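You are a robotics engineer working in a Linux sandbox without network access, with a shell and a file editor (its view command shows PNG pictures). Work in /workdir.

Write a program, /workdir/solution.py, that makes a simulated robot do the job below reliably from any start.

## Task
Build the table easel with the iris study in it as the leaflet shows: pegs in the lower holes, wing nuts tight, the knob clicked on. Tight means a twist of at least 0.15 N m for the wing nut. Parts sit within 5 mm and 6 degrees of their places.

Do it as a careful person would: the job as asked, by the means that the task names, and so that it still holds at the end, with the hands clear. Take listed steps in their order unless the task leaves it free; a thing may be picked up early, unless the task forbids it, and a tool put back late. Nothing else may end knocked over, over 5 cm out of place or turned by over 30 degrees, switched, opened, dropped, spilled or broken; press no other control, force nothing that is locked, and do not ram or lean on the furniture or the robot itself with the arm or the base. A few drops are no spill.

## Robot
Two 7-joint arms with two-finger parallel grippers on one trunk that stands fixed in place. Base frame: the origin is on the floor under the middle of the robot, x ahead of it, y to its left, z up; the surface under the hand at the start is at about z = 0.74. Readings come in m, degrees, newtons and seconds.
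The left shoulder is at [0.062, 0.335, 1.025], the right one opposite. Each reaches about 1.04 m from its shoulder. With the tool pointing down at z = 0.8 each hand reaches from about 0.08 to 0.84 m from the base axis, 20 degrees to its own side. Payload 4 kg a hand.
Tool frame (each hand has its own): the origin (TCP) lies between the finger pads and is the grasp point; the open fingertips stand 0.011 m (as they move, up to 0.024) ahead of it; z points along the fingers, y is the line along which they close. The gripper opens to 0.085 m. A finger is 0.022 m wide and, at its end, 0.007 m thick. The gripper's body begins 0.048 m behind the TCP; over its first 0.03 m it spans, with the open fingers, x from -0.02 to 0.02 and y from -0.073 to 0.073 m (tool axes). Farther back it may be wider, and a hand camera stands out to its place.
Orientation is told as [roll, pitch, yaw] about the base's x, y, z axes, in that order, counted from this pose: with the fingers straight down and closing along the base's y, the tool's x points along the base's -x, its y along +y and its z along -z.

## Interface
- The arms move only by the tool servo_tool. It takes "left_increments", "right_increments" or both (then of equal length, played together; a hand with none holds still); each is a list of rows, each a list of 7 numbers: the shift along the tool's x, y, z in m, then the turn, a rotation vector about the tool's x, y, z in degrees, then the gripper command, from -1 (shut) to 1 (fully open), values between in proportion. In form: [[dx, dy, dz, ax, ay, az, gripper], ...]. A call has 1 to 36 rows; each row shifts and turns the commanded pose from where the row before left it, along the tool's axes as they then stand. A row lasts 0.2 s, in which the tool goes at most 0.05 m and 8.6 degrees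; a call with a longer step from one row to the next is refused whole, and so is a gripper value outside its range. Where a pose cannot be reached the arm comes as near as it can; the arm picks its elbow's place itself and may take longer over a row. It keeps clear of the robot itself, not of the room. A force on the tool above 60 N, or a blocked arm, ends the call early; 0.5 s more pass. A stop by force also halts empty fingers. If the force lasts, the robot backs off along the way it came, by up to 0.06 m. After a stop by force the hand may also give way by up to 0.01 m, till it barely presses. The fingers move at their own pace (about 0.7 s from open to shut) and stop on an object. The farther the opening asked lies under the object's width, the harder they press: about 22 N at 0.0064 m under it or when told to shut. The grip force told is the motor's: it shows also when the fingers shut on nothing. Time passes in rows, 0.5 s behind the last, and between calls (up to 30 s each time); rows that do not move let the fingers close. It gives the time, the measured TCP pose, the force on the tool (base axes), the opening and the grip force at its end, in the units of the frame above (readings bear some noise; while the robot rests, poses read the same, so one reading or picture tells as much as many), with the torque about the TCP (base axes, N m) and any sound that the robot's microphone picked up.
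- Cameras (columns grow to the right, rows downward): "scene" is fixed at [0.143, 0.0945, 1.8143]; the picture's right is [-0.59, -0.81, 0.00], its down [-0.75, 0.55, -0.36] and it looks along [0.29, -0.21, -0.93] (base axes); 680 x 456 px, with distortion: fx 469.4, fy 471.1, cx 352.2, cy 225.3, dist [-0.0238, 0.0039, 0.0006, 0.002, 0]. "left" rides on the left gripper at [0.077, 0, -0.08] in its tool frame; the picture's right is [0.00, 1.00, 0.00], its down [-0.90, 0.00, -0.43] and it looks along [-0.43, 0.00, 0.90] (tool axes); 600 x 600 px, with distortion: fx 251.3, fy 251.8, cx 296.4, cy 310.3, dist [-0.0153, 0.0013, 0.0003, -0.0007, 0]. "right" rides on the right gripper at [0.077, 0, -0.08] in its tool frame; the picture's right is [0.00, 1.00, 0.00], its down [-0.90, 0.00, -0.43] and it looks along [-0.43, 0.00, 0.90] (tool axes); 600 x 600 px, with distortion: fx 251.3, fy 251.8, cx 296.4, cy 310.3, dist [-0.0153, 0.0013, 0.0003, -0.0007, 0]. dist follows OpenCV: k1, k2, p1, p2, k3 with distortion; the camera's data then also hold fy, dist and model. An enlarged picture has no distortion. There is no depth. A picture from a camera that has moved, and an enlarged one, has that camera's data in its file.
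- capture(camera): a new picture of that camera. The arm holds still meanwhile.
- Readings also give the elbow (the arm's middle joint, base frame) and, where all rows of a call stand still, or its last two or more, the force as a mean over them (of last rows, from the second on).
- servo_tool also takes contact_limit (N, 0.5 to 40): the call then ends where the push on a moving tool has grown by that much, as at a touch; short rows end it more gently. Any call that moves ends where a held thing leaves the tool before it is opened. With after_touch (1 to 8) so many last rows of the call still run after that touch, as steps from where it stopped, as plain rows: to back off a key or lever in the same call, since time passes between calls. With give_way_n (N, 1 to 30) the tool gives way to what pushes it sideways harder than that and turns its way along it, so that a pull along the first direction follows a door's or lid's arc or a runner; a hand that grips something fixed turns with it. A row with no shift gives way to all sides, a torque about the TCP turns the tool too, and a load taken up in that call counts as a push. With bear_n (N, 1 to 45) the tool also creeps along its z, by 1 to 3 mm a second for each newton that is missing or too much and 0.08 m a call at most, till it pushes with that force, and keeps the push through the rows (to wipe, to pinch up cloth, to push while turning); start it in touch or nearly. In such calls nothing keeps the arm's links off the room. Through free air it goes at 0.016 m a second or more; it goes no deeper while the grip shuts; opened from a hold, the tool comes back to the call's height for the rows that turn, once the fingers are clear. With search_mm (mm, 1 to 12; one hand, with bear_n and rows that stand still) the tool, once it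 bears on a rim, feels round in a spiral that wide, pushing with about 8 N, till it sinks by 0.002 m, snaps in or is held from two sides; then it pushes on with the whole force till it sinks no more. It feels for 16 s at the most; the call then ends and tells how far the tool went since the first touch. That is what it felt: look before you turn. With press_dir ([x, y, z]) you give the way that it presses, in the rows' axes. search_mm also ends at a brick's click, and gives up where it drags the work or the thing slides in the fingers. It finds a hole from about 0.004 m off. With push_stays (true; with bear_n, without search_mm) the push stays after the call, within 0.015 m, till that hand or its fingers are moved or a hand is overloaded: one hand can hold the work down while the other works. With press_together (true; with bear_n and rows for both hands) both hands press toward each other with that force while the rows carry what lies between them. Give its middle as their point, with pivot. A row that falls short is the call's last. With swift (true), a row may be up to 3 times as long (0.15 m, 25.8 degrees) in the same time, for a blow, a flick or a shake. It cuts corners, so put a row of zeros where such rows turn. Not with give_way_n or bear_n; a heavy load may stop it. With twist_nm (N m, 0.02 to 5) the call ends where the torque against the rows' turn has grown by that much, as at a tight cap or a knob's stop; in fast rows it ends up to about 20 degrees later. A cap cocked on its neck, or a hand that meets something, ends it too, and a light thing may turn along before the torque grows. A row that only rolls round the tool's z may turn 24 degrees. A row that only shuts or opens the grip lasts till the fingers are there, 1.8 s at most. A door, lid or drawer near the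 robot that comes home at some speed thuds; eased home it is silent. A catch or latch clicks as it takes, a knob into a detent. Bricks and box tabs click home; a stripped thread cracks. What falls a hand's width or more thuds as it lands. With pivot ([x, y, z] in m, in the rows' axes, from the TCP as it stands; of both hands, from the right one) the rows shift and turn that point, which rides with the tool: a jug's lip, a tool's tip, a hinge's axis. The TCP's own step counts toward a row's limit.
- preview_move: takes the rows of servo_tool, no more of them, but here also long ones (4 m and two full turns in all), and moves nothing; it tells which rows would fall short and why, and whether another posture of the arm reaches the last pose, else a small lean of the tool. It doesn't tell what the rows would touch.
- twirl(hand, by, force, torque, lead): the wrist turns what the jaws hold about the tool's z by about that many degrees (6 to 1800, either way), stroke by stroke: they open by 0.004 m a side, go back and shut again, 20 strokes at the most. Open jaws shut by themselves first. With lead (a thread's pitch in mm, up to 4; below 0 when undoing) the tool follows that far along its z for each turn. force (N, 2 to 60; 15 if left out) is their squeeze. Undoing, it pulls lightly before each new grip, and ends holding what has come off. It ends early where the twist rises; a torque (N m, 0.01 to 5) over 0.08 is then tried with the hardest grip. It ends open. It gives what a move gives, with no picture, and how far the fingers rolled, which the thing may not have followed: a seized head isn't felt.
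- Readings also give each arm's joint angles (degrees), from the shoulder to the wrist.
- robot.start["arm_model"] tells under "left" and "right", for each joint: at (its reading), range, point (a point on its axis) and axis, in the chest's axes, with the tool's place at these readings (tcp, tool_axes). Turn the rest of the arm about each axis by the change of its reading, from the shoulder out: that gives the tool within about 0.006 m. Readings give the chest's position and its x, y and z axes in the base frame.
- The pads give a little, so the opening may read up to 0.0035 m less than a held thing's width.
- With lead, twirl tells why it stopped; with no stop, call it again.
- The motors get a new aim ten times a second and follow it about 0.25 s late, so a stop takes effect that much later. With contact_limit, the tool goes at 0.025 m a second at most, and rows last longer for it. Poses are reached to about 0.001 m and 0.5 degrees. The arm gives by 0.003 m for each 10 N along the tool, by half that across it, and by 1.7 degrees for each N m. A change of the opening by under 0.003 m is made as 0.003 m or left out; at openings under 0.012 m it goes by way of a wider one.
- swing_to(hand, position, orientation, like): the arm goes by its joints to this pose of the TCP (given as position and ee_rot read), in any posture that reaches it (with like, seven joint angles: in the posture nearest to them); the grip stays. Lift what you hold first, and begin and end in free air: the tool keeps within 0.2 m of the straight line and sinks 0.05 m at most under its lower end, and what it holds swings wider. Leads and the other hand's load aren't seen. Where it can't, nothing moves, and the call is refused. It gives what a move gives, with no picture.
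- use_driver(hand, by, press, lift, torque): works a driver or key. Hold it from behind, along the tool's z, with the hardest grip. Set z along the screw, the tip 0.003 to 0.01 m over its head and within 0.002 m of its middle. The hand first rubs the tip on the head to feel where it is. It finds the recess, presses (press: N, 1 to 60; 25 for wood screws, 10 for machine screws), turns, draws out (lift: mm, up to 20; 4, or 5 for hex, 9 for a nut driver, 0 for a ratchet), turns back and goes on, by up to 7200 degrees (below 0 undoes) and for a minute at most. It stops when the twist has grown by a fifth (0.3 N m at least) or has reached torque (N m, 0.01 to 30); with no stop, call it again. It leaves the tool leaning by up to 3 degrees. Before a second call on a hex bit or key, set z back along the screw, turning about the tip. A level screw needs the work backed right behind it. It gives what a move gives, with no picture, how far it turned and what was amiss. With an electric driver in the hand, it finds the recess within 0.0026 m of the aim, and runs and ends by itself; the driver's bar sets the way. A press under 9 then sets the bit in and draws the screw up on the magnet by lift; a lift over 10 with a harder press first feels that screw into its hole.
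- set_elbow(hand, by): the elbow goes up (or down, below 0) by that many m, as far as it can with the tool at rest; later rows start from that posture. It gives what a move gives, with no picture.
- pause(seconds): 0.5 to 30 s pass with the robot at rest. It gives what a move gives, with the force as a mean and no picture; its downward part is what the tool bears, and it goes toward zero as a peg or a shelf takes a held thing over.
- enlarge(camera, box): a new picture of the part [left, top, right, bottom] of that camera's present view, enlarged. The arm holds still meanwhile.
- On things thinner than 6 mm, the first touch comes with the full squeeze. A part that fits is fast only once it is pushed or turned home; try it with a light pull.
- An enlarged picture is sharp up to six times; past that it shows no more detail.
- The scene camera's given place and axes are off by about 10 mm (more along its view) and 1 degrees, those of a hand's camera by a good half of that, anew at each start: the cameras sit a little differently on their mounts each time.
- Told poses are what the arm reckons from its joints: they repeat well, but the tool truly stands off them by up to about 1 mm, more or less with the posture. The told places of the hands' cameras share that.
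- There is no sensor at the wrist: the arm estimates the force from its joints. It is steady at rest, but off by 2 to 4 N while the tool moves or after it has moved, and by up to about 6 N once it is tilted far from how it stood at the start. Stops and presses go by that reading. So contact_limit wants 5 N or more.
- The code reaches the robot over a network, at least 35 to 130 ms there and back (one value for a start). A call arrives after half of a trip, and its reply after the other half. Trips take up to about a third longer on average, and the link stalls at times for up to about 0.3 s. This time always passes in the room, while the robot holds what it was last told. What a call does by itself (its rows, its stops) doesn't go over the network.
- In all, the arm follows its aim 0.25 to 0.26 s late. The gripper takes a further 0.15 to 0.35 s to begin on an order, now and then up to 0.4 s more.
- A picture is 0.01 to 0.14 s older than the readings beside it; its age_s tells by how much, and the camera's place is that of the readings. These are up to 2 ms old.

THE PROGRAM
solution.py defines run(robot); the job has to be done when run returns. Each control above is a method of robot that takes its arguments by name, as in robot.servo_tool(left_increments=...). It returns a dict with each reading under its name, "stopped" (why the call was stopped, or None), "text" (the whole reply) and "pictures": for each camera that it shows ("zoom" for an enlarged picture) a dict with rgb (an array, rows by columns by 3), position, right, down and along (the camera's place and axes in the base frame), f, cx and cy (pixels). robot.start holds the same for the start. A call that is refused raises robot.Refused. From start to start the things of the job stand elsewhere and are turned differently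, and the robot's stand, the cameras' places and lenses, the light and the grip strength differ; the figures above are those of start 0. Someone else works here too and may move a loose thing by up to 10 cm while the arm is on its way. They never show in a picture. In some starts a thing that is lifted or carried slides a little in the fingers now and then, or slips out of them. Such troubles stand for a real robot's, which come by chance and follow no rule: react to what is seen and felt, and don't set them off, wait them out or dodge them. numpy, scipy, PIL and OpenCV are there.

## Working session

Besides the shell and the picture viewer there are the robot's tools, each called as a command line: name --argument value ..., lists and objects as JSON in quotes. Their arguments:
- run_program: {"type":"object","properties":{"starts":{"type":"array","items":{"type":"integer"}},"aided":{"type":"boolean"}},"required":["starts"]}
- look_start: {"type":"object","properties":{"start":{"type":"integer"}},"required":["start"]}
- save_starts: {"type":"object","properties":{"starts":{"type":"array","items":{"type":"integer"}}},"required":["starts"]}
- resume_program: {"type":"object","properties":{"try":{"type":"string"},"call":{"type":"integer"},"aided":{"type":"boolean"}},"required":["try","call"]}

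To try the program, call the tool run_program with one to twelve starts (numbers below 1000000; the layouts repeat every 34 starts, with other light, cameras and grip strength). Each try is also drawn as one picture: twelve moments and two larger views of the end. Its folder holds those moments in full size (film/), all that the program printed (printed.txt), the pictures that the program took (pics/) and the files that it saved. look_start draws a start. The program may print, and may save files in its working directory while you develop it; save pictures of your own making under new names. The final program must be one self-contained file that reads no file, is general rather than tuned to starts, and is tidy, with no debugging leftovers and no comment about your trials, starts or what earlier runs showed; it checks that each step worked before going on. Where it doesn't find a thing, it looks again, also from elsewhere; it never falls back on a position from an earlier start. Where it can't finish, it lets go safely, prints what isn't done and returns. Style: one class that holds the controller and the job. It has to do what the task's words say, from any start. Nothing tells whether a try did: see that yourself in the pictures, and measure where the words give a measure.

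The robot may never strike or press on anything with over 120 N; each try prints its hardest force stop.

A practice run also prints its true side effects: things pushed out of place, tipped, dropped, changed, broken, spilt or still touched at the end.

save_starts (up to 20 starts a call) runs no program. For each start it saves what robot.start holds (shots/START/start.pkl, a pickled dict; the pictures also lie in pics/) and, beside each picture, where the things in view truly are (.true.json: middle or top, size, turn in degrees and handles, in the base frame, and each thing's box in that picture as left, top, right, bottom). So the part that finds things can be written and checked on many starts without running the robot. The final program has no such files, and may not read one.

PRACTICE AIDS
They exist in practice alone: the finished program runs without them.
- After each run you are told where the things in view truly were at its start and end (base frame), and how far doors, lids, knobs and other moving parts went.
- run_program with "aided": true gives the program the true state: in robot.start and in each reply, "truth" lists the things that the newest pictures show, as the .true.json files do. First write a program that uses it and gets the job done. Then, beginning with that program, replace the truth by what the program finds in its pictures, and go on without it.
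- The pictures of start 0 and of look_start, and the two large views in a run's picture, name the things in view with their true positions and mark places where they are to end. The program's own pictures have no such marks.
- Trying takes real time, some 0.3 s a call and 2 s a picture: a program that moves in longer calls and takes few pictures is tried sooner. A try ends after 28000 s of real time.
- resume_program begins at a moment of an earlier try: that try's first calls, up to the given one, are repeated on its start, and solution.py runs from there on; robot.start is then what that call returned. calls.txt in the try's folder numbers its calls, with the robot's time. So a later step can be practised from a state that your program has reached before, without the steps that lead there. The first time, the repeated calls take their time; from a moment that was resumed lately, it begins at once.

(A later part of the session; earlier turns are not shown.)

run_program --starts '[64,65,66,67,68,69,70,71,72,73,74,75]' --aided true

```text
start 64: the program ran to its end; ended at 456 s after 216 calls; force stops 0; side effects: none; picture: runs/048_start64/film.png
truly, at the start (base frame, m): weighted easel sole middle [0.702, 0.084, 0.754], turned 118.0 degrees; easel foot middle [0.563, 0.174, 0.766], turned 123.0 degrees; easel upright middle [0.551, 0.25, 0.749], turned -47.0 degrees; ledge peg middle [0.618, 0.018, 0.747], turned -50.0 degrees; easel foot middle [0.778, -0.051, 0.766], turned -50.0 degrees; easel upright middle [0.889, -0.045, 0.749], turned -42.0 degrees; ledge peg middle [0.565, -0.015, 0.747], turned -48.0 degrees; picture ledge middle [0.916, -0.203, 0.748], turned 125.0 degrees; top rail middle [0.716, -0.212, 0.746], turned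 -16.0 degrees; easel mast middle [0.484, 0.249, 0.752], turned -135.0 degrees; iris study middle [0.708, 0.271, 0.819], turned -74.0 degrees; picture clamp middle [0.769, 0.176, 0.749], turned -12.0 degrees; brush trough middle [0.435, 0.271, 0.748], turned -138.0 degrees; wing nut middle [0.704, -0.048, 0.746], turned -149.0 degrees; wing nut middle [0.591, 0.054, 0.746], turned 131.0 degrees; mast knob middle [0.337, 0.156, 0.748], turned -35.0 degrees
truly, at the end (base frame, m): weighted easel sole middle [0.586, 0.122, 0.774], turned 30.0 degrees; easel foot middle [0.663, 0.179, 0.755], turned -114.0 degrees; easel upright middle [0.551, 0.25, 0.749], turned -47.0 degrees; ledge peg middle [0.618, 0.018, 0.747], turned -50.0 degrees; easel foot middle [0.778, -0.051, 0.766], turned -50.0 degrees; easel upright middle [0.889, -0.045, 0.749], turned -42.0 degrees; ledge peg middle [0.565, -0.015, 0.747], turned -48.0 degrees; picture ledge middle [0.88, -0.361, 0.748], turned 120.0 degrees; top rail middle [0.716, -0.212, 0.746], turned -16.0 degrees; easel mast middle [0.484, 0.249, 0.752], turned -135.0 degrees; iris study middle [0.707, 0.279, 0.819], turned -71.0 degrees; picture clamp middle [0.771, 0.175, 0.749], turned -13.0 degrees; brush trough middle [0.435, 0.271, 0.748], turned -138.0 degrees; wing nut middle [0.704, -0.048, 0.746], turned -149.0 degrees; wing nut middle [0.521, -0.001, 0.749], turned 100.0 degrees; mast knob middle [0.337, 0.156, 0.748], turned -35.0 degrees
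pu 0.62
[366 #182]   LOSE foot advance
[366 #182]   LOSE upright advance
[366 #182]   LOSE upright advance
[366 #182]   LOSE peg advance
[366 #182]   LOSE peg advance
[366 #182]   LOSE trough advance
[366 #182]   LOSE ledge advance
[366 #182]   LOSE rail advance
[366 #182]   LOSE nut advance
[366 #182]   LOSE mast advance
[366 #182]   LOSE study advance
[366 #182]   LOSE clamp advance
[366 #182]   LOSE knob advance
With 0 parts in place: the sole is not to be found.
[366 #183]   detect right 0.72 [('ledge', [0.88, -0.36, 0.748]), ('rail', [0.715, -0.212, 0.746])] cpu 7.0
[377 #185]   detect scene 0.72 [('foot', [0.778, -0.05, 0.766]), ('upright', [0.888, -0.045, 0.749]), ('upright', [0.55, 0.251, 0.749]), ('peg', [0.618, 0.018, 0.747]), ('peg', [0.52, -0.002, 0.759]), ('nut', [0.704, -0.047, 0.746]), ('mast', [0.483, 0.249, 0.752]), ('study', [0.706, 0.28, 0.82]), ('clamp', [0.77, 0.176, 0.749])] cpu 12.31
[396 #189]   detect right 0.72 [] cpu 1.36
[396 #189]   detect right 0.66 [] cpu 1.72
[402 #191]   detect scene 0.66 [] cpu 3.6
[402 #192]   detect scene 0.66 [] cpu 3.44
[402 #193]   detect scene 0.66 [('trough', [0.434, 0.271, 0.748]), ('knob', [0.336, 0.157, 0.748])] cpu 5.38
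[402 #194]   detect scene 0.66 [] cpu 2.61
[402 #195]   detect scene 0.66 [('nut', [0.553, -0.023, 0.749])] cpu 2.78
[402 #196]   detect scene 0.66 [] cpu 0.85
[402 #197]   detect scene 0.66 [] cpu 1.87
[402 #198]   detect scene 0.66 [] cpu 1.65
[428 #200]   detect right 0.66 [] cpu 0.44
[431 #202]   detect right 0.66 [] cpu 0.22
[434 #204]   detect right 0.66 [] cpu 1.36
[437 #206]   detect right 0.66 [('foot', [0.663, 0.18, 0.755])] cpu 1.51
[442 #208]   detect right 0.66 [] cpu 0.24
[444 #210]   detect right 0.66 [] cpu 0.17
[451 #213]   detect left 0.66 [] cpu 0.75
[454 #215]   detect left 0.66 [] cpu 0.73
[454 #215]   LOSE foot advance
[454 #215]   LOSE foot advance
[454 #215]   LOSE upright advance
[454 #215]   LOSE upright advance
[454 #215]   LOSE peg advance
[454 #215]   LOSE peg advance
[454 #215]   LOSE trough advance
[454 #215]   LOSE ledge advance
[454 #215]   LOSE rail advance
[454 #215]   LOSE nut advance
[454 #215]   LOSE nut advance
[454 #215]   LOSE mast advance
[454 #215]   LOSE study advance
[454 #215]   LOSE clamp advance
[454 #215]   LOSE knob advance
With 0 parts in place: the sole is not to be found.
Not done: sole, foot, foot, upright, upright, peg, peg, trough, ledge, rail, nut, nut, mast, study, clamp, knob.
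[456 #216] END cpu 179.31 wall 796.08 MB 319

start 65: the program ran to its end; ended at 1344 s after 822 calls; force stops 0; side effects: none; picture: runs/048_start65/film.png
truly, at the start (base frame, m): weighted easel sole middle [0.602, 0.052, 0.754], turned -48.0 degrees; easel foot middle [0.569, 0.229, 0.766], turned -53.0 degrees; easel upright middle [0.451, 0.232, 0.749], turned -50.0 degrees; ledge peg middle [0.52, -0.042, 0.747], turned -69.0 degrees; easel foot middle [0.475, -0.088, 0.766], turned -145.0 degrees; easel upright middle [0.799, -0.043, 0.749], turned -48.0 degrees; ledge peg middle [0.7, -0.081, 0.747], turned -54.0 degrees; picture ledge middle [0.956, -0.105, 0.748], turned 110.0 degrees; top rail middle [0.776, -0.24, 0.746], turned -18.0 degrees; easel mast middle [0.543, 0.27, 0.752], turned -135.0 degrees; iris study middle [0.628, 0.13, 0.819], turned -43.0 degrees; picture clamp middle [0.29, 0.166, 0.749], turned -9.0 degrees; brush trough middle [0.453, 0.333, 0.748], turned 52.0 degrees; wing nut middle [0.758, 0.023, 0.746], turned 42.0 degrees; wing nut middle [0.633, -0.11, 0.746], turned 146.0 degrees; mast knob middle [0.407, 0.086, 0.748], turned 113.0 degrees
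truly, at the end (base frame, m): weighted easel sole middle [0.545, 0.036, 0.754], turned -52.0 degrees; easel foot middle [0.499, 0.088, 0.766], turned -53.0 degrees; easel upright middle [0.503, 0.091, 0.852], turned -54.0 degrees; easel foot middle [0.584, -0.023, 0.766], turned -53.0 degrees; easel upright middle [0.588, -0.02, 0.852], turned -55.0 degrees; ledge peg middle [0.494, 0.084, 0.81], turned -54.0 degrees; picture ledge middle [0.537, 0.029, 0.824], turned -52.0 degrees; top rail middle [0.546, 0.036, 0.936], turned -52.0 degrees; easel mast middle [0.546, 0.036, 0.877], turned -52.0 degrees; iris study middle [0.531, 0.022, 0.896], turned -52.0 degrees; picture clamp middle [0.538, 0.029, 0.972], turned -52.0 degrees; brush trough middle [0.493, -0.004, 0.768], turned -52.0 degrees; wing nut middle [0.503, 0.091, 0.951], turned 168.0 degrees; wing nut middle [0.588, -0.02, 0.951], turned -178.0 degrees; mast knob middle [0.548, 0.037, 1.004], turned 88.0 degrees
 cpu 0.28
[1305 #805]     TRUE ledge peg [ 68.8 -11.2  69.5   2.1  86. ]
[1305 #805]     TRUE ledge peg [-71.5 -12.4  69.7  -1.9  86. ]
[1305 #805]     TRUE picture ledge [ -1.  -11.4  84.6   0.1   0. ]
[1305 #805]     swing 3 left [  44.   39.   33.   51.  -20.   94. -125.] -> [ -15.    2.    0.   92.    0.   86. -150.] off [ 2. -0.  2.  0. -0. -0.  0.] 
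[1309 #806]     swing 2 right [-34.   3. -21.  91.   1.  86. 129.] -> [-28.  33. -20. 100.  51.  14. 104.] off [-0.  0. -0. -0. -1.  0.  1.] 
[1312 #807]     swing 1 right [-28.  33. -21. 100.  50.  14. 105.] -> [-25.  48. -20. 105.  76. -22.  92.] off [ 0.  0.  0. -0.  0. -0. -0.] 
[1314 #808]     swing 1 right [-25.  48. -20. 105.  76. -22.  92.] -> [-22.  63. -20. 110. 101. -58.  79.] off [-1.  0. -1. -0.  1.  1. -1.] 
[1314 #809]   easel 638 0.76 [ 0.18  1.97 -0.74  0.47]
[1320 #811]     TRUE ledge peg [ 68.4 -11.8  71.2   1.1  87. ]
[1321 #812]     TRUE ledge peg [ 68.4 -11.8  70.2   1.1  87. ]
[1321 #813]   easel 587 0.78 [ 0.05  0.35 -0.16  3.68]
[1321 #813]   pushed; easel moved [ 0.26  2.76 -0.9 ] 0.24
[1321 #813]     TRUE ledge peg [ 68.3 -12.6  70.4   0.9  87. ]
[1321 #813]     TRUE ledge peg [-71.7 -14.6  70.6  -2.1  86. ]
[1321 #813]     TRUE picture ledge [ -1.3 -13.9  85.5  -0.1   0. ]
[1321 #813] PUSHER 8 None cpu 0.27
[1321 #813] PUSHER 6 ('right', 0.085, 4.6, '(0.473,0.076,0.851) tilt 75 dir 83 camup 0.0') cpu 0.3
[1326 #814]     TRUE ledge peg [ 68.3 -12.6  70.4   0.9  87. ]
[1326 #814]     TRUE ledge peg [-71.7 -14.6  70.6  -2.1  86. ]
[1326 #814]     TRUE picture ledge [ -1.3 -13.9  85.5  -0.1   0. ]
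[1326 #815]   easel 351 0.74 [ 0.2  -0.06 -0.28 -3.97]
[1330 #817]     TRUE ledge peg [ 68.2 -12.3  71.6   0.1  88. ]
[1330 #817]     TRUE ledge peg [-72.2 -12.   71.8  -1.9  89. ]
[1332 #818]     TRUE ledge peg [ 68.2 -12.3  70.6   0.1  87. ]
[1332 #819]   easel 367 0.77 [ 0.09 -0.74  0.48 -2.94]
[1332 #819]   pushed; easel moved [ 0.23 -0.19  0.2 ] 0.4
[1332 #819]     TRUE ledge peg [ 68.1 -11.4  70.2   0.3  87. ]
[1332 #819]     TRUE ledge peg [-71.5 -12.2  71.4  -1.7  90. ]
[1332 #819]     TRUE picture ledge [ -1.7 -11.8  85.3   0.3   0. ]
[1340 #821]     swing 2 right [-20.  30. -45. 122.  85. -44.  59.] -> [-27.  17. -32. 107.  43.  21.  94.] off [ 0. -0.  0. -0.  1.  0. -1.] 
[1344 #822]     swing 2 right [-27.  17. -32. 107.  44.  21.  93.] -> [-34.   3. -20.  91.   1.  86. 129.] off [-3.  0. -3. -0.  0.  0. -0.] 
The easel is built.
[1344 #822] END cpu 152.41 wall 1899.58 MB 336

start 66: the program ran to its end; ended at 1417 s after 824 calls; force stops 0; side effects: none; picture: runs/048_start66/film.png
truly, at the start (base frame, m): weighted easel sole middle [0.517, -0.152, 0.754], turned -85.0 degrees; easel foot middle [0.472, 0.018, 0.766], turned -95.0 degrees; easel upright middle [0.51, 0.082, 0.749], turned -89.0 degrees; ledge peg middle [0.338, -0.089, 0.747], turned -102.0 degrees; easel foot middle [0.568, -0.51, 0.766], turned 152.0 degrees; easel upright middle [0.505, -0.335, 0.749], turned -78.0 degrees; ledge peg middle [0.309, -0.198, 0.747], turned -62.0 degrees; picture ledge middle [0.363, -0.471, 0.748], turned -156.0 degrees; top rail middle [0.32, -0.309, 0.746], turned 128.0 degrees; easel mast middle [0.561, 0.134, 0.752], turned -179.0 degrees; iris study middle [0.632, -0.021, 0.819], turned -70.0 degrees; picture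 clamp middle [0.354, 0.099, 0.749], turned 83.0 degrees; brush trough middle [0.516, 0.184, 0.748], turned 3.0 degrees; wing nut middle [0.274, 0.044, 0.746], turned -168.0 degrees; wing nut middle [0.633, -0.268, 0.746], turned -23.0 degrees; mast knob middle [0.42, -0.118, 0.748], turned 11.0 degrees
truly, at the end (base frame, m): weighted easel sole middle [0.437, -0.196, 0.754], turned -30.0 degrees; easel foot middle [0.375, -0.165, 0.766], turned -31.0 degrees; easel upright middle [0.377, -0.161, 0.852], turned 148.0 degrees; ledge peg middle [0.372, -0.17, 0.809], turned -31.0 degrees; easel foot middle [0.495, -0.235, 0.766], turned -31.0 degrees; easel upright middle [0.497, -0.231, 0.852], turned -32.0 degrees; ledge peg middle [0.492, -0.241, 0.809], turned -33.0 degrees; picture ledge middle [0.432, -0.205, 0.824], turned -30.0 degrees; top rail middle [0.438, -0.195, 0.936], turned 150.0 degrees; easel mast middle [0.438, -0.195, 0.877], turned -30.0 degrees; iris study middle [0.428, -0.214, 0.896], turned -30.0 degrees; picture clamp middle [0.433, -0.204, 0.972], turned -30.0 degrees; brush trough middle [0.403, -0.252, 0.768], turned -30.0 degrees; wing nut middle [0.377, -0.161, 0.951], turned -158.0 degrees; wing nut middle [0.497, -0.231, 0.951], turned 29.0 degrees; mast knob middle [0.439, -0.194, 1.004], turned 18.0 degrees
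nce', 'click_on', 'run_through'] 8.68 0.36 F [-1.7  0.1 18.9] [  3.9  15.1 -20.6  92.1   5.5  73.4 -55.3] time: 1373.3
[1376 #808]   easel 604 0.86 [-0.23  0.18  0.03 -0.57]
[1376 #808]   above knob [63.    0.87] 257.92 [ 0.42 -0.3  -0.17 38.27] true [-0.08 -0.71 -2.7 ]
[1376 #808] PUSHER 8 ('right', 0.036, 3.1, '(0.475,-0.270,0.833) tilt 75 dir 60 camup 0.0') cpu 0.26
[1379 #809]     TRUE ledge peg [-69.7 -11.5  68.1  -0.8  89. ]
[1379 #809]     TRUE ledge peg [ 70.1 -11.2  68.3  -2.8  86. ]
[1379 #809]     TRUE picture ledge [  0.6 -11.1  83.2   0.2   1. ]
[1382 #810]     swing 2 right [  4.  13. -20.  78.   4.  89. -54.] -> [-32.  15. -24.  97. -30.  87. -96.] off [-1.  0. -2. -0.  0. -0. -0.] 
[1385 #811]     swing 2 right [-33.  15. -25.  97. -30.  86. -97.] -> [ -68.   17.  -27.  116.  -65.   84. -139.] off [ 2. -0.  3. -0. -0.  1.  0.] 
[1387 #813]   easel 1022 0.64 [ 0.42 -0.69 -0.89  1.08]
[1387 #813]   easel 1018 0.64 [ 0.01  0.02 -0.01 -0.01]
[1387 #813]   easel 1019 0.64 [ 0.    0.   -0.    0.01]
[1393 #814]     TRUE ledge peg [-70.2 -10.8  69.   -0.9  89. ]
[1393 #814]     TRUE ledge peg [ 69.6 -10.6  69.2  -2.9  86. ]
[1393 #814]     TRUE picture ledge [  0.1 -10.5  84.1   0.1   1. ]
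[1395 #815]     TRUE ledge peg [-70.7  -9.9  70.   -0.9  89. ]
[1397 #816]     TRUE ledge peg [-70.2 -10.8  69.   -0.9  89. ]
[1397 #817]   easel 1019 0.66 [-0.24 -0.12 -0.15  1.33]
[1397 #817]   pushed; easel moved [ 0.2  -0.56 -1.05] 0.14
[1397 #817]     TRUE ledge peg [-69.9 -10.6  69.2  -0.9  89. ]
[1397 #817]     TRUE ledge peg [ 69.8 -10.6  69.3  -1.9  86. ]
[1397 #817]     TRUE picture ledge [  0.4 -10.4  84.2   0.1   1. ]
[1397 #817] PUSHER 8 ('right', 0.036, 3.4, '(0.348,-0.199,0.832) tilt 75 dir 75 camup 0.0') cpu 0.25
[1400 #818]     TRUE ledge peg [-69.9 -10.6  69.2  -0.9  89. ]
[1400 #818]     TRUE ledge peg [ 69.8 -10.6  69.3  -1.9  86. ]
[1400 #818]     TRUE picture ledge [  0.4 -10.4  84.2   0.1   1. ]
[1400 #819]   easel 651 0.77 [ 1.11  1.49 -0.64 -3.63]
[1406 #821]     TRUE ledge peg [-70.6 -11.   70.8  -0.7  90. ]
[1408 #822]     TRUE ledge peg [-70.6 -11.   69.8  -0.7  89. ]
[1408 #823]   easel 650 0.75 [ 0.09  0.07 -0.1  -5.92]
[1408 #823]   pushed; easel moved [ 1.13  2.47 -0.74] 0.55
[1408 #823]     TRUE ledge peg [-70.7 -11.8  69.9  -0.4  89. ]
[1408 #823]     TRUE ledge peg [ 68.8 -11.7  70.   -2.4  87. ]
[1408 #823]     TRUE picture ledge [ -1.2 -11.4  85.    0.6   0. ]
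The easel is built.
[1417 #824] END cpu 208.24 wall 1976.58 MB 361

start 67: the program ran to its end; ended at 1446 s after 860 calls; force stops 0; side effects: none; picture: runs/048_start67/film.png
truly, at the start (base frame, m): weighted easel sole middle [0.623, -0.035, 0.754], turned 105.0 degrees; easel foot middle [0.551, 0.116, 0.766], turned -48.0 degrees; easel upright middle [0.508, 0.136, 0.749], turned -45.0 degrees; ledge peg middle [0.512, -0.145, 0.747], turned -69.0 degrees; easel foot middle [0.809, -0.005, 0.766], turned 51.0 degrees; easel upright middle [0.769, -0.163, 0.749], turned -36.0 degrees; ledge peg middle [0.584, -0.198, 0.747], turned -71.0 degrees; picture ledge middle [0.905, -0.209, 0.748], turned -162.0 degrees; top rail middle [0.825, -0.367, 0.746], turned 110.0 degrees; easel mast middle [0.501, 0.186, 0.752], turned -139.0 degrees; iris study middle [0.682, 0.081, 0.819], turned -54.0 degrees; picture clamp middle [0.45, 0.005, 0.749], turned 126.0 degrees; brush trough middle [0.437, 0.206, 0.748], turned 45.0 degrees; wing nut middle [0.441, -0.118, 0.746], turned 165.0 degrees; wing nut middle [0.753, -0.088, 0.746], turned 37.0 degrees; mast knob middle [0.35, 0.005, 0.748], turned 106.0 degrees
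truly, at the end (base frame, m): weighted easel sole middle [0.615, -0.029, 0.754], turned 118.0 degrees; easel foot middle [0.578, 0.03, 0.766], turned -62.0 degrees; easel upright middle [0.582, 0.032, 0.852], turned -64.0 degrees; easel foot middle [0.643, -0.093, 0.766], turned -63.0 degrees; easel upright middle [0.648, -0.09, 0.852], turned -64.0 degrees; ledge peg middle [0.572, 0.027, 0.81], turned -61.0 degrees; picture ledge middle [0.605, -0.034, 0.824], turned -62.0 degrees; top rail middle [0.615, -0.028, 0.936], turned 118.0 degrees; easel mast middle [0.615, -0.028, 0.877], turned -62.0 degrees; iris study middle [0.599, -0.041, 0.896], turned -62.0 degrees; picture clamp middle [0.606, -0.034, 0.973], turned -62.0 degrees; brush trough middle [0.556, -0.059, 0.768], turned 118.0 degrees; wing nut middle [0.582, 0.032, 0.951], turned 67.0 degrees; wing nut middle [0.648, -0.09, 0.951], turned -24.0 degrees; mast knob middle [0.617, -0.028, 1.004], turned 163.0 degrees
  7.5] time: 1400.4
[1402 #841]     call servo_tool ['advance', 'click_on', 'run_through'] F [ 1.3 -0.8 14.2] None ['heard: snap'] []
[1402 #841]     OFF ['advance', 'advance', 'click_on', 'run_through'] 9.86 0.81 F [ 1.3 -0.8 14.2] [ 19.9  51.7 -33.8  32.6  26.7  99.1   7.5] time: 1401.5
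[1405 #844]   easel 987 0.72 [-0.15  0.01 -0.47  2.64]
[1405 #844]   above knob [55.    0.85] 257.07 [-0.76  0.48 -0.79 20.36] true [ 0.14  1.3  -0.68]
[1405 #844] PUSHER 8 ('left', 0.036, 4.4, '(0.610,-0.119,0.831) tilt 75 dir 13 camup -0.0') cpu 0.29
[1410 #845]     TRUE ledge peg [ 68.8 -10.6  69.3   1.8  86. ]
[1410 #845]     TRUE ledge peg [-70.9 -13.   69.5  -0.2  86. ]
[1410 #845]     TRUE picture ledge [ -1.4 -10.5  84.4  -0.2   0. ]
[1417 #847]   easel 1124 0.77 [-1.58  1.07 -0.   -3.98]
[1424 #851]   easel 1117 0.76 [-0.02  0.22 -0.24  0.37]
[1424 #851]   pushed; easel moved [-1.63  1.05 -0.24] 0.21
[1424 #851]     TRUE ledge peg [ 69.5 -11.2  69.6   1.   87. ]
[1424 #851]     TRUE ledge peg [-69.2 -14.5  69.7   0.   86. ]
[1424 #851]     TRUE picture ledge [  0.2 -11.8  84.6   0.    0. ]
[1424 #851] PUSHER 8 ('left', 0.036, 4.6, '(0.538,0.017,0.831) tilt 75 dir 43 camup -0.0') cpu 0.26
[1429 #852]     TRUE ledge peg [ 69.5 -11.2  69.6   1.   87. ]
[1429 #852]     TRUE ledge peg [-69.2 -14.5  69.7   0.   86. ]
[1429 #852]     TRUE picture ledge [  0.2 -11.8  84.6   0.    0. ]
[1429 #852]     swing 3 left [ 51.  76. -37.  73. 114.  98. 132.] -> [ 59.  72. -20.  73.  77. 103. 119.] off [ 1. -0.  2. -0. -1. -1.  0.] 
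[1429 #853]   easel 656 0.75 [ 1.27  0.72 -1.18 -2.09]
[1432 #854]     TRUE ledge peg [ 68.3 -11.8  70.7   1.2  87. ]
[1432 #854]     TRUE ledge peg [-70.4 -15.4  70.9   0.2  85. ]
[1432 #854]     TRUE picture ledge [ -1.  -12.5  85.8   0.2   0. ]
[1434 #855]     TRUE ledge peg [-69.9 -12.3  71.9   1.2  90. ]
[1436 #857]   easel 666 0.8 [-0.31  0.23  0.76 -5.72]
[1436 #857]   pushed; easel moved [ 0.89  1.74 -0.42] 0.45
[1436 #857]     TRUE ledge peg [ 68.7 -11.9  70.    0.5  87. ]
[1436 #857]     TRUE ledge peg [-70.  -14.   71.1   1.5  90. ]
[1436 #857]     TRUE picture ledge [ -0.6 -12.9  85.    0.5   0. ]
[1443 #859]     swing 2 left [ 61.  57. -16.  76.  73. 103. 130.] -> [-10.  35. -48.  83.  43.  96. 123.] off [ 1. -1.  2. -0. -1. -1.  1.] 
[1446 #860]     swing 2 left [ -9.  35. -46.  83.  42.  95. 124.] -> [-80.  13. -80.  90.  13.  88. 115.] off [-0. -0.  1. -0. -1. -0.  1.] 
The easel is built.
[1446 #860] END cpu 169.67 wall 1990.53 MB 379

start 68: the program ran to its end; ended at 1186 s after 647 calls; force stops 0; side effects: none; picture: runs/048_start68/film.png
truly, at the start (base frame, m): weighted easel sole middle [0.485, -0.125, 0.754], turned -90.0 degrees; easel foot middle [0.414, 0.034, 0.766], turned 82.0 degrees; easel upright middle [0.514, 0.099, 0.749], turned -90.0 degrees; ledge peg middle [0.286, -0.081, 0.747], turned -109.0 degrees; easel foot middle [0.636, -0.227, 0.766], turned -174.0 degrees; easel upright middle [0.473, -0.322, 0.749], turned -108.0 degrees; ledge peg middle [0.331, -0.154, 0.747], turned -92.0 degrees; picture ledge middle [0.597, -0.527, 0.748], turned -55.0 degrees; top rail middle [0.325, -0.37, 0.746], turned 79.0 degrees; easel mast middle [0.487, 0.135, 0.752], turned -178.0 degrees; iris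 study middle [0.635, -0.021, 0.819], turned -99.0 degrees; picture clamp middle [0.386, -0.092, 0.749], turned -3.0 degrees; brush trough middle [0.468, 0.185, 0.748], turned 178.0 degrees; wing nut middle [0.553, -0.205, 0.746], turned -150.0 degrees; wing nut middle [0.286, -0.156, 0.746], turned -89.0 degrees; mast knob middle [0.42, -0.214, 0.748], turned -109.0 degrees
truly, at the end (base frame, m): weighted easel sole middle [0.462, -0.097, 0.754], turned -31.0 degrees; easel foot middle [0.4, -0.065, 0.766], turned -32.0 degrees; easel upright middle [0.402, -0.061, 0.853], turned 147.0 degrees; easel foot middle [0.52, -0.138, 0.766], turned -31.0 degrees; easel upright middle [0.523, -0.133, 0.853], turned -31.0 degrees; picture ledge middle [0.457, -0.107, 0.824], turned -31.0 degrees; top rail middle [0.463, -0.096, 0.936], turned 149.0 degrees; easel mast middle [0.487, 0.135, 0.752], turned -178.0 degrees; iris study middle [0.635, -0.021, 0.819], turned -99.0 degrees; picture clamp middle [0.56, 0.02, 0.749], turned 60.0 degrees; brush trough middle [0.428, -0.153, 0.768], turned 149.0 degrees; wing nut middle [0.392, -0.002, 0.746], turned 32.0 degrees; wing nut middle [0.402, -0.061, 0.951], turned -66.0 degrees; mast knob middle [0.42, -0.214, 0.748], turned -109.0 degrees
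. ]
[1072 #602]   easel 446 0.86 [ 0.03  0.42  0.09 -1.99]
[1072 #602]   pushed; easel moved [-0.12  1.71  0.21] 0.43
[1072 #602]     TRUE ledge peg [ 69.7 -11.3  69.6   2.2  88. ]
[1072 #602]     TRUE ledge peg [-70.3 -11.9  70.6  -0.8  90. ]
[1072 #602]     TRUE picture ledge [  0.2 -12.4  84.6   0.2   0. ]
[1072 #603]   detect right 0.72 [] cpu 2.46
[1084 #605]   detect scene 0.72 [('nut', [0.392, -0.001, 0.746]), ('mast', [0.487, 0.136, 0.752]), ('study', [0.635, -0.02, 0.819]), ('clamp', [0.559, 0.021, 0.749]), ('knob', [0.42, -0.213, 0.748])] cpu 6.56
[1084 #605]   LOSE nut disbelieve
With 11 parts in place: there is no way to bring the nut to its seat.
[1084 #606]   detect scene 0.72 [('nut', [0.392, -0.001, 0.746])] cpu 0.48
[1084 #606]   LOSE nut disbelieve
With 11 parts in place: there is no way to bring the nut to its seat.
[1084 #607]   detect scene 0.72 [] cpu 0.44
[1116 #611]   detect left 0.72 [('nut', [0.392, -0.001, 0.746])] cpu 0.64
[1116 #611]   LOSE nut disbelieve
With 11 parts in place: there is no way to bring the nut to its seat.
[1116 #612]   detect left 0.72 [] cpu 0.49
[1130 #614]   detect scene 0.72 [] cpu 0.51
[1137 #618]   detect left 0.72 [] cpu 0.65
[1137 #618]   detect left 0.66 [] cpu 0.57
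[1142 #620]   detect scene 0.66 [] cpu 0.7
[1142 #621]   detect scene 0.66 [] cpu 0.67
[1142 #622]   detect scene 0.66 [] cpu 0.46
[1142 #623]   detect scene 0.66 [] cpu 0.67
[1142 #624]   detect scene 0.66 [] cpu 0.68
[1142 #625]   detect scene 0.66 [] cpu 0.2
[1142 #626]   detect scene 0.66 [] cpu 0.22
[1142 #627]   detect scene 0.66 [] cpu 0.09
[1149 #629]   detect left 0.66 [] cpu 0.68
[1155 #632]   detect right 0.66 [] cpu 0.71
[1162 #635]   detect left 0.66 [] cpu 0.21
[1164 #637]   detect left 0.66 [] cpu 0.29
[1170 #640]   detect right 0.66 [] cpu 0.28
[1173 #642]   detect right 0.66 [] cpu 0.09
[1176 #643]     swing 3 right [-32.  46. -57.  75.  38.  79.  36.] -> [-57.  15. -20. 108.   6.  58.  64.] off [-0.  0.  0. -0. -0.  0.  0.] 
[1176 #644]   detect right 0.66 [] cpu 0.1
[1179 #646]   detect right 0.66 [] cpu 0.1
[1179 #646]   LOSE mast advance
[1179 #646]   LOSE study advance
[1179 #646]   LOSE clamp advance
[1179 #646]   LOSE knob advance
With 11 parts in place: the nut is not to be found.
[1186 #647]     swing 3 right [-29.  39. -11.  68.   7.  74.  19.] -> [-105.   13.  -80.   90.   13.   88.  115.] off [ 1. -1.  2.  0. -1. -0.  1.] 
Not done: nut, mast, study, clamp, knob.
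[1186 #647] END cpu 204.96 wall 1684.11 MB 316

start 69: the program ran to its end; ended at 1392 s after 802 calls; force stops 0; side effects: none; picture: runs/048_start69/film.png
truly, at the start (base frame, m): weighted easel sole middle [0.571, -0.091, 0.754], turned -50.0 degrees; easel foot middle [0.534, -0.295, 0.766], turned -141.0 degrees; easel upright middle [0.498, 0.057, 0.749], turned -57.0 degrees; ledge peg middle [0.487, -0.183, 0.747], turned -22.0 degrees; easel foot middle [0.747, -0.188, 0.766], turned -30.0 degrees; easel upright middle [0.798, -0.235, 0.749], turned -48.0 degrees; ledge peg middle [0.633, -0.25, 0.747], turned -54.0 degrees; picture ledge middle [0.883, -0.347, 0.748], turned 164.0 degrees; top rail middle [0.756, -0.433, 0.746], turned 108.0 degrees; easel mast middle [0.471, 0.109, 0.752], turned -136.0 degrees; iris study middle [0.713, 0.032, 0.819], turned -54.0 degrees; picture clamp middle [0.45, -0.098, 0.749], turned -40.0 degrees; brush trough middle [0.412, 0.109, 0.748], turned 46.0 degrees; wing nut middle [0.358, -0.067, 0.746], turned 119.0 degrees; wing nut middle [0.656, -0.031, 0.746], turned 155.0 degrees; mast knob middle [0.294, -0.016, 0.748], turned 111.0 degrees
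truly, at the end (base frame, m): weighted easel sole middle [0.575, -0.088, 0.754], turned -55.0 degrees; easel foot middle [0.531, -0.033, 0.766], turned -56.0 degrees; easel upright middle [0.535, -0.03, 0.852], turned -56.0 degrees; ledge peg middle [0.526, -0.036, 0.809], turned -55.0 degrees; easel foot middle [0.611, -0.148, 0.766], turned -56.0 degrees; easel upright middle [0.615, -0.145, 0.852], turned -57.0 degrees; ledge peg middle [0.605, -0.152, 0.809], turned -51.0 degrees; picture ledge middle [0.566, -0.094, 0.824], turned -55.0 degrees; top rail middle [0.575, -0.088, 0.936], turned 125.0 degrees; easel mast middle [0.575, -0.088, 0.877], turned -55.0 degrees; iris study middle [0.558, -0.099, 0.895], turned -55.0 degrees; picture clamp middle [0.567, -0.094, 0.972], turned -55.0 degrees; brush trough middle [0.52, -0.125, 0.768], turned -55.0 degrees; wing nut middle [0.615, -0.145, 0.951], turned -97.0 degrees; wing nut middle [0.535, -0.03, 0.951], turned -176.0 degrees; mast knob middle [0.576, -0.087, 1.004], turned 123.0 degrees
   55.9  12.4  87.   87.2] time: 1333.6
[1336 #785]   easel 633 0.87 [-0.62  0.48  0.52 -0.71]
[1336 #785]   above knob [62.    0.92] 258.4 [-0.8   0.45 -0.19 44.87] true [ 1.2  -0.09 -2.68]
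[1336 #785] PUSHER 8 ('right', 0.036, 5.0, '(0.577,-0.177,0.832) tilt 75 dir 80 camup -0.0') cpu 0.3
[1346 #786]     TRUE ledge peg [-69.9 -10.8  68.7   3.5  86. ]
[1346 #786]     TRUE ledge peg [ 70.1 -10.   68.7   5.5  86. ]
[1346 #786]     TRUE picture ledge [ 0.3 -9.3 83.7  0.5  1. ]
[1349 #788]   easel 611 0.72 [ 0.9   0.47 -1.23  0.9 ]
[1352 #789]     TRUE ledge peg [-70.8 -11.2  70.    3.4  86. ]
[1352 #789]     TRUE ledge peg [ 69.2 -10.6  70.    5.4  86. ]
[1352 #789]     TRUE picture ledge [-0.6 -9.8 85.   0.4  1. ]
[1356 #792]   easel 616 0.75 [-0.03  0.08  0.19  1.3 ]
[1356 #792]   pushed; easel moved [ 0.89  0.76 -1.04] 0.13
[1356 #792]     TRUE ledge peg [-70.8 -11.3  69.8   3.4  86. ]
[1356 #792]     TRUE ledge peg [ 69.3 -10.8  69.8   4.4  86. ]
[1356 #792]     TRUE picture ledge [-0.6 -9.9 84.8  0.4  1. ]
[1356 #792] PUSHER 8 ('left', 0.036, 6.8, '(0.493,-0.053,0.831) tilt 75 dir 50 camup -0.0') cpu 0.26
[1369 #793]     TRUE ledge peg [-70.8 -11.3  69.8   3.4  86. ]
[1369 #793]     TRUE ledge peg [ 69.3 -10.8  69.8   4.4  86. ]
[1369 #793]     TRUE picture ledge [-0.6 -9.9 84.8  0.4  1. ]
[1369 #793]     swing 3 right [ -12.   63.   16.  104.  -81.   91. -102.] -> [-105.   13.  -80.   90.   13.   88.  115.] off [-0. -1.  1.  0. -1. -1.  1.] 
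[1372 #794]     swing 2 left [-28.   3. -14.  91.   1.  86. 129.] -> [ 23.  32.  -6.  68.  31. 100. 141.] off [-1.  0. -2. -0.  1.  0. -1.] 
[1376 #795]     swing 2 left [ 22.  32.  -8.  68.  32. 101. 140.] -> [ 74.  62.   2.  46.  62. 114. 153.] off [ 0. -0. -0.  0.  0. -0. -0.] 
[1377 #797]   easel 700 0.67 [-0.34  1.05  1.58  1.72]
[1381 #798]     TRUE ledge peg [-70.5 -12.2  68.2   3.3  86. ]
[1381 #798]     TRUE ledge peg [ 69.6 -12.   68.2   4.3  86. ]
[1381 #798]     TRUE picture ledge [ -0.3 -11.   83.2   0.3   1. ]
[1383 #799]     TRUE ledge peg [-70.8 -10.8  69.2  -0.7  89. ]
[1385 #800]     TRUE ledge peg [-70.8 -10.8  68.2   0.3  89. ]
[1385 #801]   easel 723 0.71 [-1.07  0.69 -0.81 -1.14]
[1385 #801]   pushed; easel moved [-1.4   1.74  0.78] 0.03
[1385 #801]     TRUE ledge peg [-69.7 -11.6  69.    0.3  89. ]
[1385 #801]     TRUE ledge peg [ 70.7 -12.6  69.    4.3  86. ]
[1385 #801]     TRUE picture ledge [  0.8 -11.7  84.    0.3   1. ]
The easel is built.
[1392 #802] END cpu 158.78 wall 1902.55 MB 350

start 70: the program ran to its end; ended at 1579 s after 1006 calls; force stops 0; side effects: none; picture: runs/048_start70/film.png
truly, at the start (base frame, m): weighted easel sole middle [0.712, -0.092, 0.754], turned -121.0 degrees; easel foot middle [0.528, 0.019, 0.766], turned -47.0 degrees; easel upright middle [0.504, 0.063, 0.749], turned -45.0 degrees; ledge peg middle [0.53, -0.042, 0.747], turned -52.0 degrees; easel foot middle [0.773, -0.174, 0.766], turned -38.0 degrees; easel upright middle [0.829, -0.239, 0.749], turned -57.0 degrees; ledge peg middle [0.617, -0.213, 0.747], turned -57.0 degrees; picture ledge middle [0.94, -0.314, 0.748], turned -177.0 degrees; top rail middle [0.711, -0.378, 0.746], turned -39.0 degrees; easel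 mast middle [0.417, 0.027, 0.752], turned -134.0 degrees; iris study middle [0.68, 0.068, 0.819], turned -29.0 degrees; picture clamp middle [0.599, -0.001, 0.749], turned -50.0 degrees; brush trough middle [0.427, 0.101, 0.748], turned 46.0 degrees; wing nut middle [0.575, -0.155, 0.746], turned 149.0 degrees; wing nut middle [0.862, -0.07, 0.746], turned 133.0 degrees; mast knob middle [0.529, -0.242, 0.748], turned -17.0 degrees
truly, at the end (base frame, m): weighted easel sole middle [0.621, -0.163, 0.754], turned -48.0 degrees; easel foot middle [0.664, -0.218, 0.766], turned -48.0 degrees; easel upright middle [0.575, -0.111, 0.852], turned -50.0 degrees; ledge peg middle [0.566, -0.118, 0.809], turned 130.0 degrees; easel foot middle [0.571, -0.114, 0.766], turned -49.0 degrees; easel upright middle [0.668, -0.215, 0.852], turned -49.0 degrees; ledge peg middle [0.659, -0.221, 0.809], turned -47.0 degrees; picture ledge middle [0.613, -0.17, 0.824], turned -48.0 degrees; top rail middle [0.621, -0.163, 0.936], turned -47.0 degrees; easel mast middle [0.622, -0.163, 0.877], turned -47.0 degrees; iris study middle [0.605, -0.177, 0.895], turned -48.0 degrees; picture clamp middle [0.613, -0.17, 0.972], turned -47.0 degrees; brush trough middle [0.572, -0.207, 0.768], turned -48.0 degrees; wing nut middle [0.574, -0.111, 0.951], turned 94.0 degrees; wing nut middle [0.668, -0.215, 0.951], turned -81.0 degrees; mast knob middle [0.622, -0.163, 1.004], turned -89.0 degrees
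easel 592 0.83 [ 0.17  0.26 -0.23  0.58]
[1540 #990]   above knob [57.    0.82] 258.12 [ 1.19 -0.07  0.34 16.54] true [ 1.23 -0.39 -1.2 ]
[1540 #990] PUSHER 8 ('right', 0.036, 3.3, '(0.633,-0.244,0.831) tilt 75 dir 42 camup -0.0') cpu 0.31
[1544 #991]     TRUE ledge peg [-68.6 -10.7  70.1  -1.9  88. ]
[1544 #991]     TRUE ledge peg [ 71.  -12.4  69.9   3.1  86. ]
[1544 #991]     TRUE picture ledge [  1.5 -10.4  85.    0.1   2. ]
[1548 #992]     swing 2 right [ 10.  44. -27.  30.  20. 108. -84.] -> [  -9.   36.  -14.   77.  -41.   87. -102.] off [-0.  0. -0. -0.  0. -0. -0.] 
[1552 #993]     swing 2 right [  -9.   36.  -14.   77.  -41.   87. -102.] -> [ -27.   27.   -1.  124. -102.   66. -120.] off [ 0.  0.  0. -0.  0.  0.  0.] 
[1554 #995]   easel 1004 0.72 [ 0.69  0.54 -0.4   1.83]
[1559 #997]     TRUE ledge peg [-69.3 -11.1  71.5  -2.   88. ]
[1559 #997]     TRUE ledge peg [ 70.1 -10.2  71.2   2.   87. ]
[1561 #998]     TRUE ledge peg [-69.3 -11.1  70.5  -2.   88. ]
[1561 #998]     TRUE ledge peg [ 69.5 -11.   70.3   1.   88. ]
[1561 #999]   easel 1007 0.75 [ 0.22 -0.16 -0.13  0.26]
[1561 #999]   pushed; easel moved [ 0.92  0.54 -0.52] 0.12
[1561 #999]     TRUE ledge peg [-69.5 -11.   70.6  -2.   88. ]
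[1561 #999]     TRUE ledge peg [ 69.2 -10.8  70.4   1.   88. ]
[1561 #999]     TRUE picture ledge [  0.6 -10.8  85.5  -0.    2. ]
[1561 #999] PUSHER 8 ('right', 0.036, 3.2, '(0.535,-0.137,0.830) tilt 75 dir 57 camup -0.0') cpu 0.36
[1565 #1000]     TRUE ledge peg [-69.5 -11.   70.6  -2.   88. ]
[1565 #1000]     TRUE ledge peg [ 69.2 -10.8  70.4   1.   88. ]
[1565 #1000]     TRUE picture ledge [  0.6 -10.8  85.5  -0.    2. ]
[1565 #1001]   easel 588 0.78 [  1.09  -4.69  -0.2  -10.74]
[1570 #1003]     TRUE ledge peg [-70.6 -10.6  71.8  -0.4  89. ]
[1570 #1003]     TRUE ledge peg [68.9 -9.7 71.6  1.6 89. ]
[1572 #1004]     TRUE ledge peg [-70.5 -12.   70.8  -1.4  88. ]
[1572 #1004]     TRUE ledge peg [ 68.3 -10.4  70.6   1.6  88. ]
[1572 #1005]   easel 601 0.75 [-0.22 -4.62 -0.07  1.1 ]
[1572 #1005]   pushed; easel moved [ 0.79  1.32 -0.28] 0.55
[1572 #1005]     TRUE ledge peg [-70.3 -12.3  70.9  -1.5  88. ]
[1572 #1005]     TRUE ledge peg [ 68.5 -10.8  70.7   1.5  88. ]
[1572 #1005]     TRUE picture ledge [ -0.2 -11.5  85.8   0.5   2. ]
[1579 #1006]     swing 3 right [ -21.   63.   -2.  134. -108.   78.  -73.] -> [  38.   16.  100.   93.  -15.   90. -128.] off [-0.  1.  1.  0. -1.  0.  2.] 
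The easel is built.
[1579 #1006] END cpu 198.54 wall 2194.62 MB 337

start 71: the program ran to its end; ended at 2135 s after 1160 calls; force stops 0; side effects: none; picture: runs/048_start71/film.png
truly, at the start (base frame, m): weighted easel sole middle [0.62, 0.009, 0.754], turned -45.0 degrees; easel foot middle [0.474, 0.099, 0.766], turned -46.0 degrees; easel upright middle [0.473, 0.171, 0.749], turned -45.0 degrees; ledge peg middle [0.512, -0.106, 0.747], turned -30.0 degrees; easel foot middle [0.725, -0.106, 0.766], turned -45.0 degrees; easel upright middle [0.792, -0.154, 0.749], turned -45.0 degrees; ledge peg middle [0.552, -0.143, 0.747], turned -10.0 degrees; picture ledge middle [0.927, -0.237, 0.748], turned -71.0 degrees; top rail middle [0.696, -0.307, 0.746], turned 104.0 degrees; easel mast middle [0.415, 0.191, 0.752], turned -142.0 degrees; iris study middle [0.625, 0.108, 0.819], turned -59.0 degrees; picture clamp middle [0.572, -0.061, 0.749], turned -12.0 degrees; brush trough middle [0.366, 0.221, 0.748], turned 45.0 degrees; wing nut middle [0.387, -0.028, 0.746], turned 91.0 degrees; wing nut middle [0.736, 0.032, 0.746], turned -103.0 degrees; mast knob middle [0.291, 0.081, 0.748], turned -103.0 degrees
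truly, at the end (base frame, m): weighted easel sole middle [0.525, 0.03, 0.754], turned -67.0 degrees; easel foot middle [0.548, -0.036, 0.766], turned -67.0 degrees; easel upright middle [0.498, 0.094, 0.852], turned -69.0 degrees; ledge peg middle [0.488, 0.091, 0.81], turned -68.0 degrees; easel foot middle [0.493, 0.093, 0.766], turned -67.0 degrees; easel upright middle [0.553, -0.034, 0.852], turned -69.0 degrees; picture ledge middle [0.515, 0.026, 0.824], turned -67.0 degrees; top rail middle [0.526, 0.031, 0.936], turned 113.0 degrees; easel mast middle [0.525, 0.03, 0.877], turned -67.0 degrees; iris study middle [0.506, 0.024, 0.901], turned -67.0 degrees; picture clamp middle [0.621, -0.099, 0.749], turned -40.0 degrees; brush trough middle [0.464, 0.005, 0.768], turned 113.0 degrees; wing nut middle [0.497, 0.094, 0.951], turned 60.0 degrees; wing nut middle [0.553, -0.034, 0.951], turned 50.0 degrees; mast knob middle [0.291, 0.081, 0.748], turned -103.0 degrees
 70.   -1.1  90. ]
[2033 #1115]     TRUE ledge peg [68.4 -8.8 70.  -0.1 89. ]
[2033 #1115]     TRUE picture ledge [-0.6 -9.8 84.  -0.1  0. ]
[2033 #1116]   easel 371 0.92 [ 0.31  0.88 -0.59  4.04]
[2040 #1120]   easel 389 0.92 [ 0.11 -0.37  0.3  -1.52]
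[2040 #1120]   pushed; easel moved [ 0.44  0.4  -0.29] 0.14
[2040 #1120]     TRUE ledge peg [-71.4  -9.6  70.3  -1.2  90. ]
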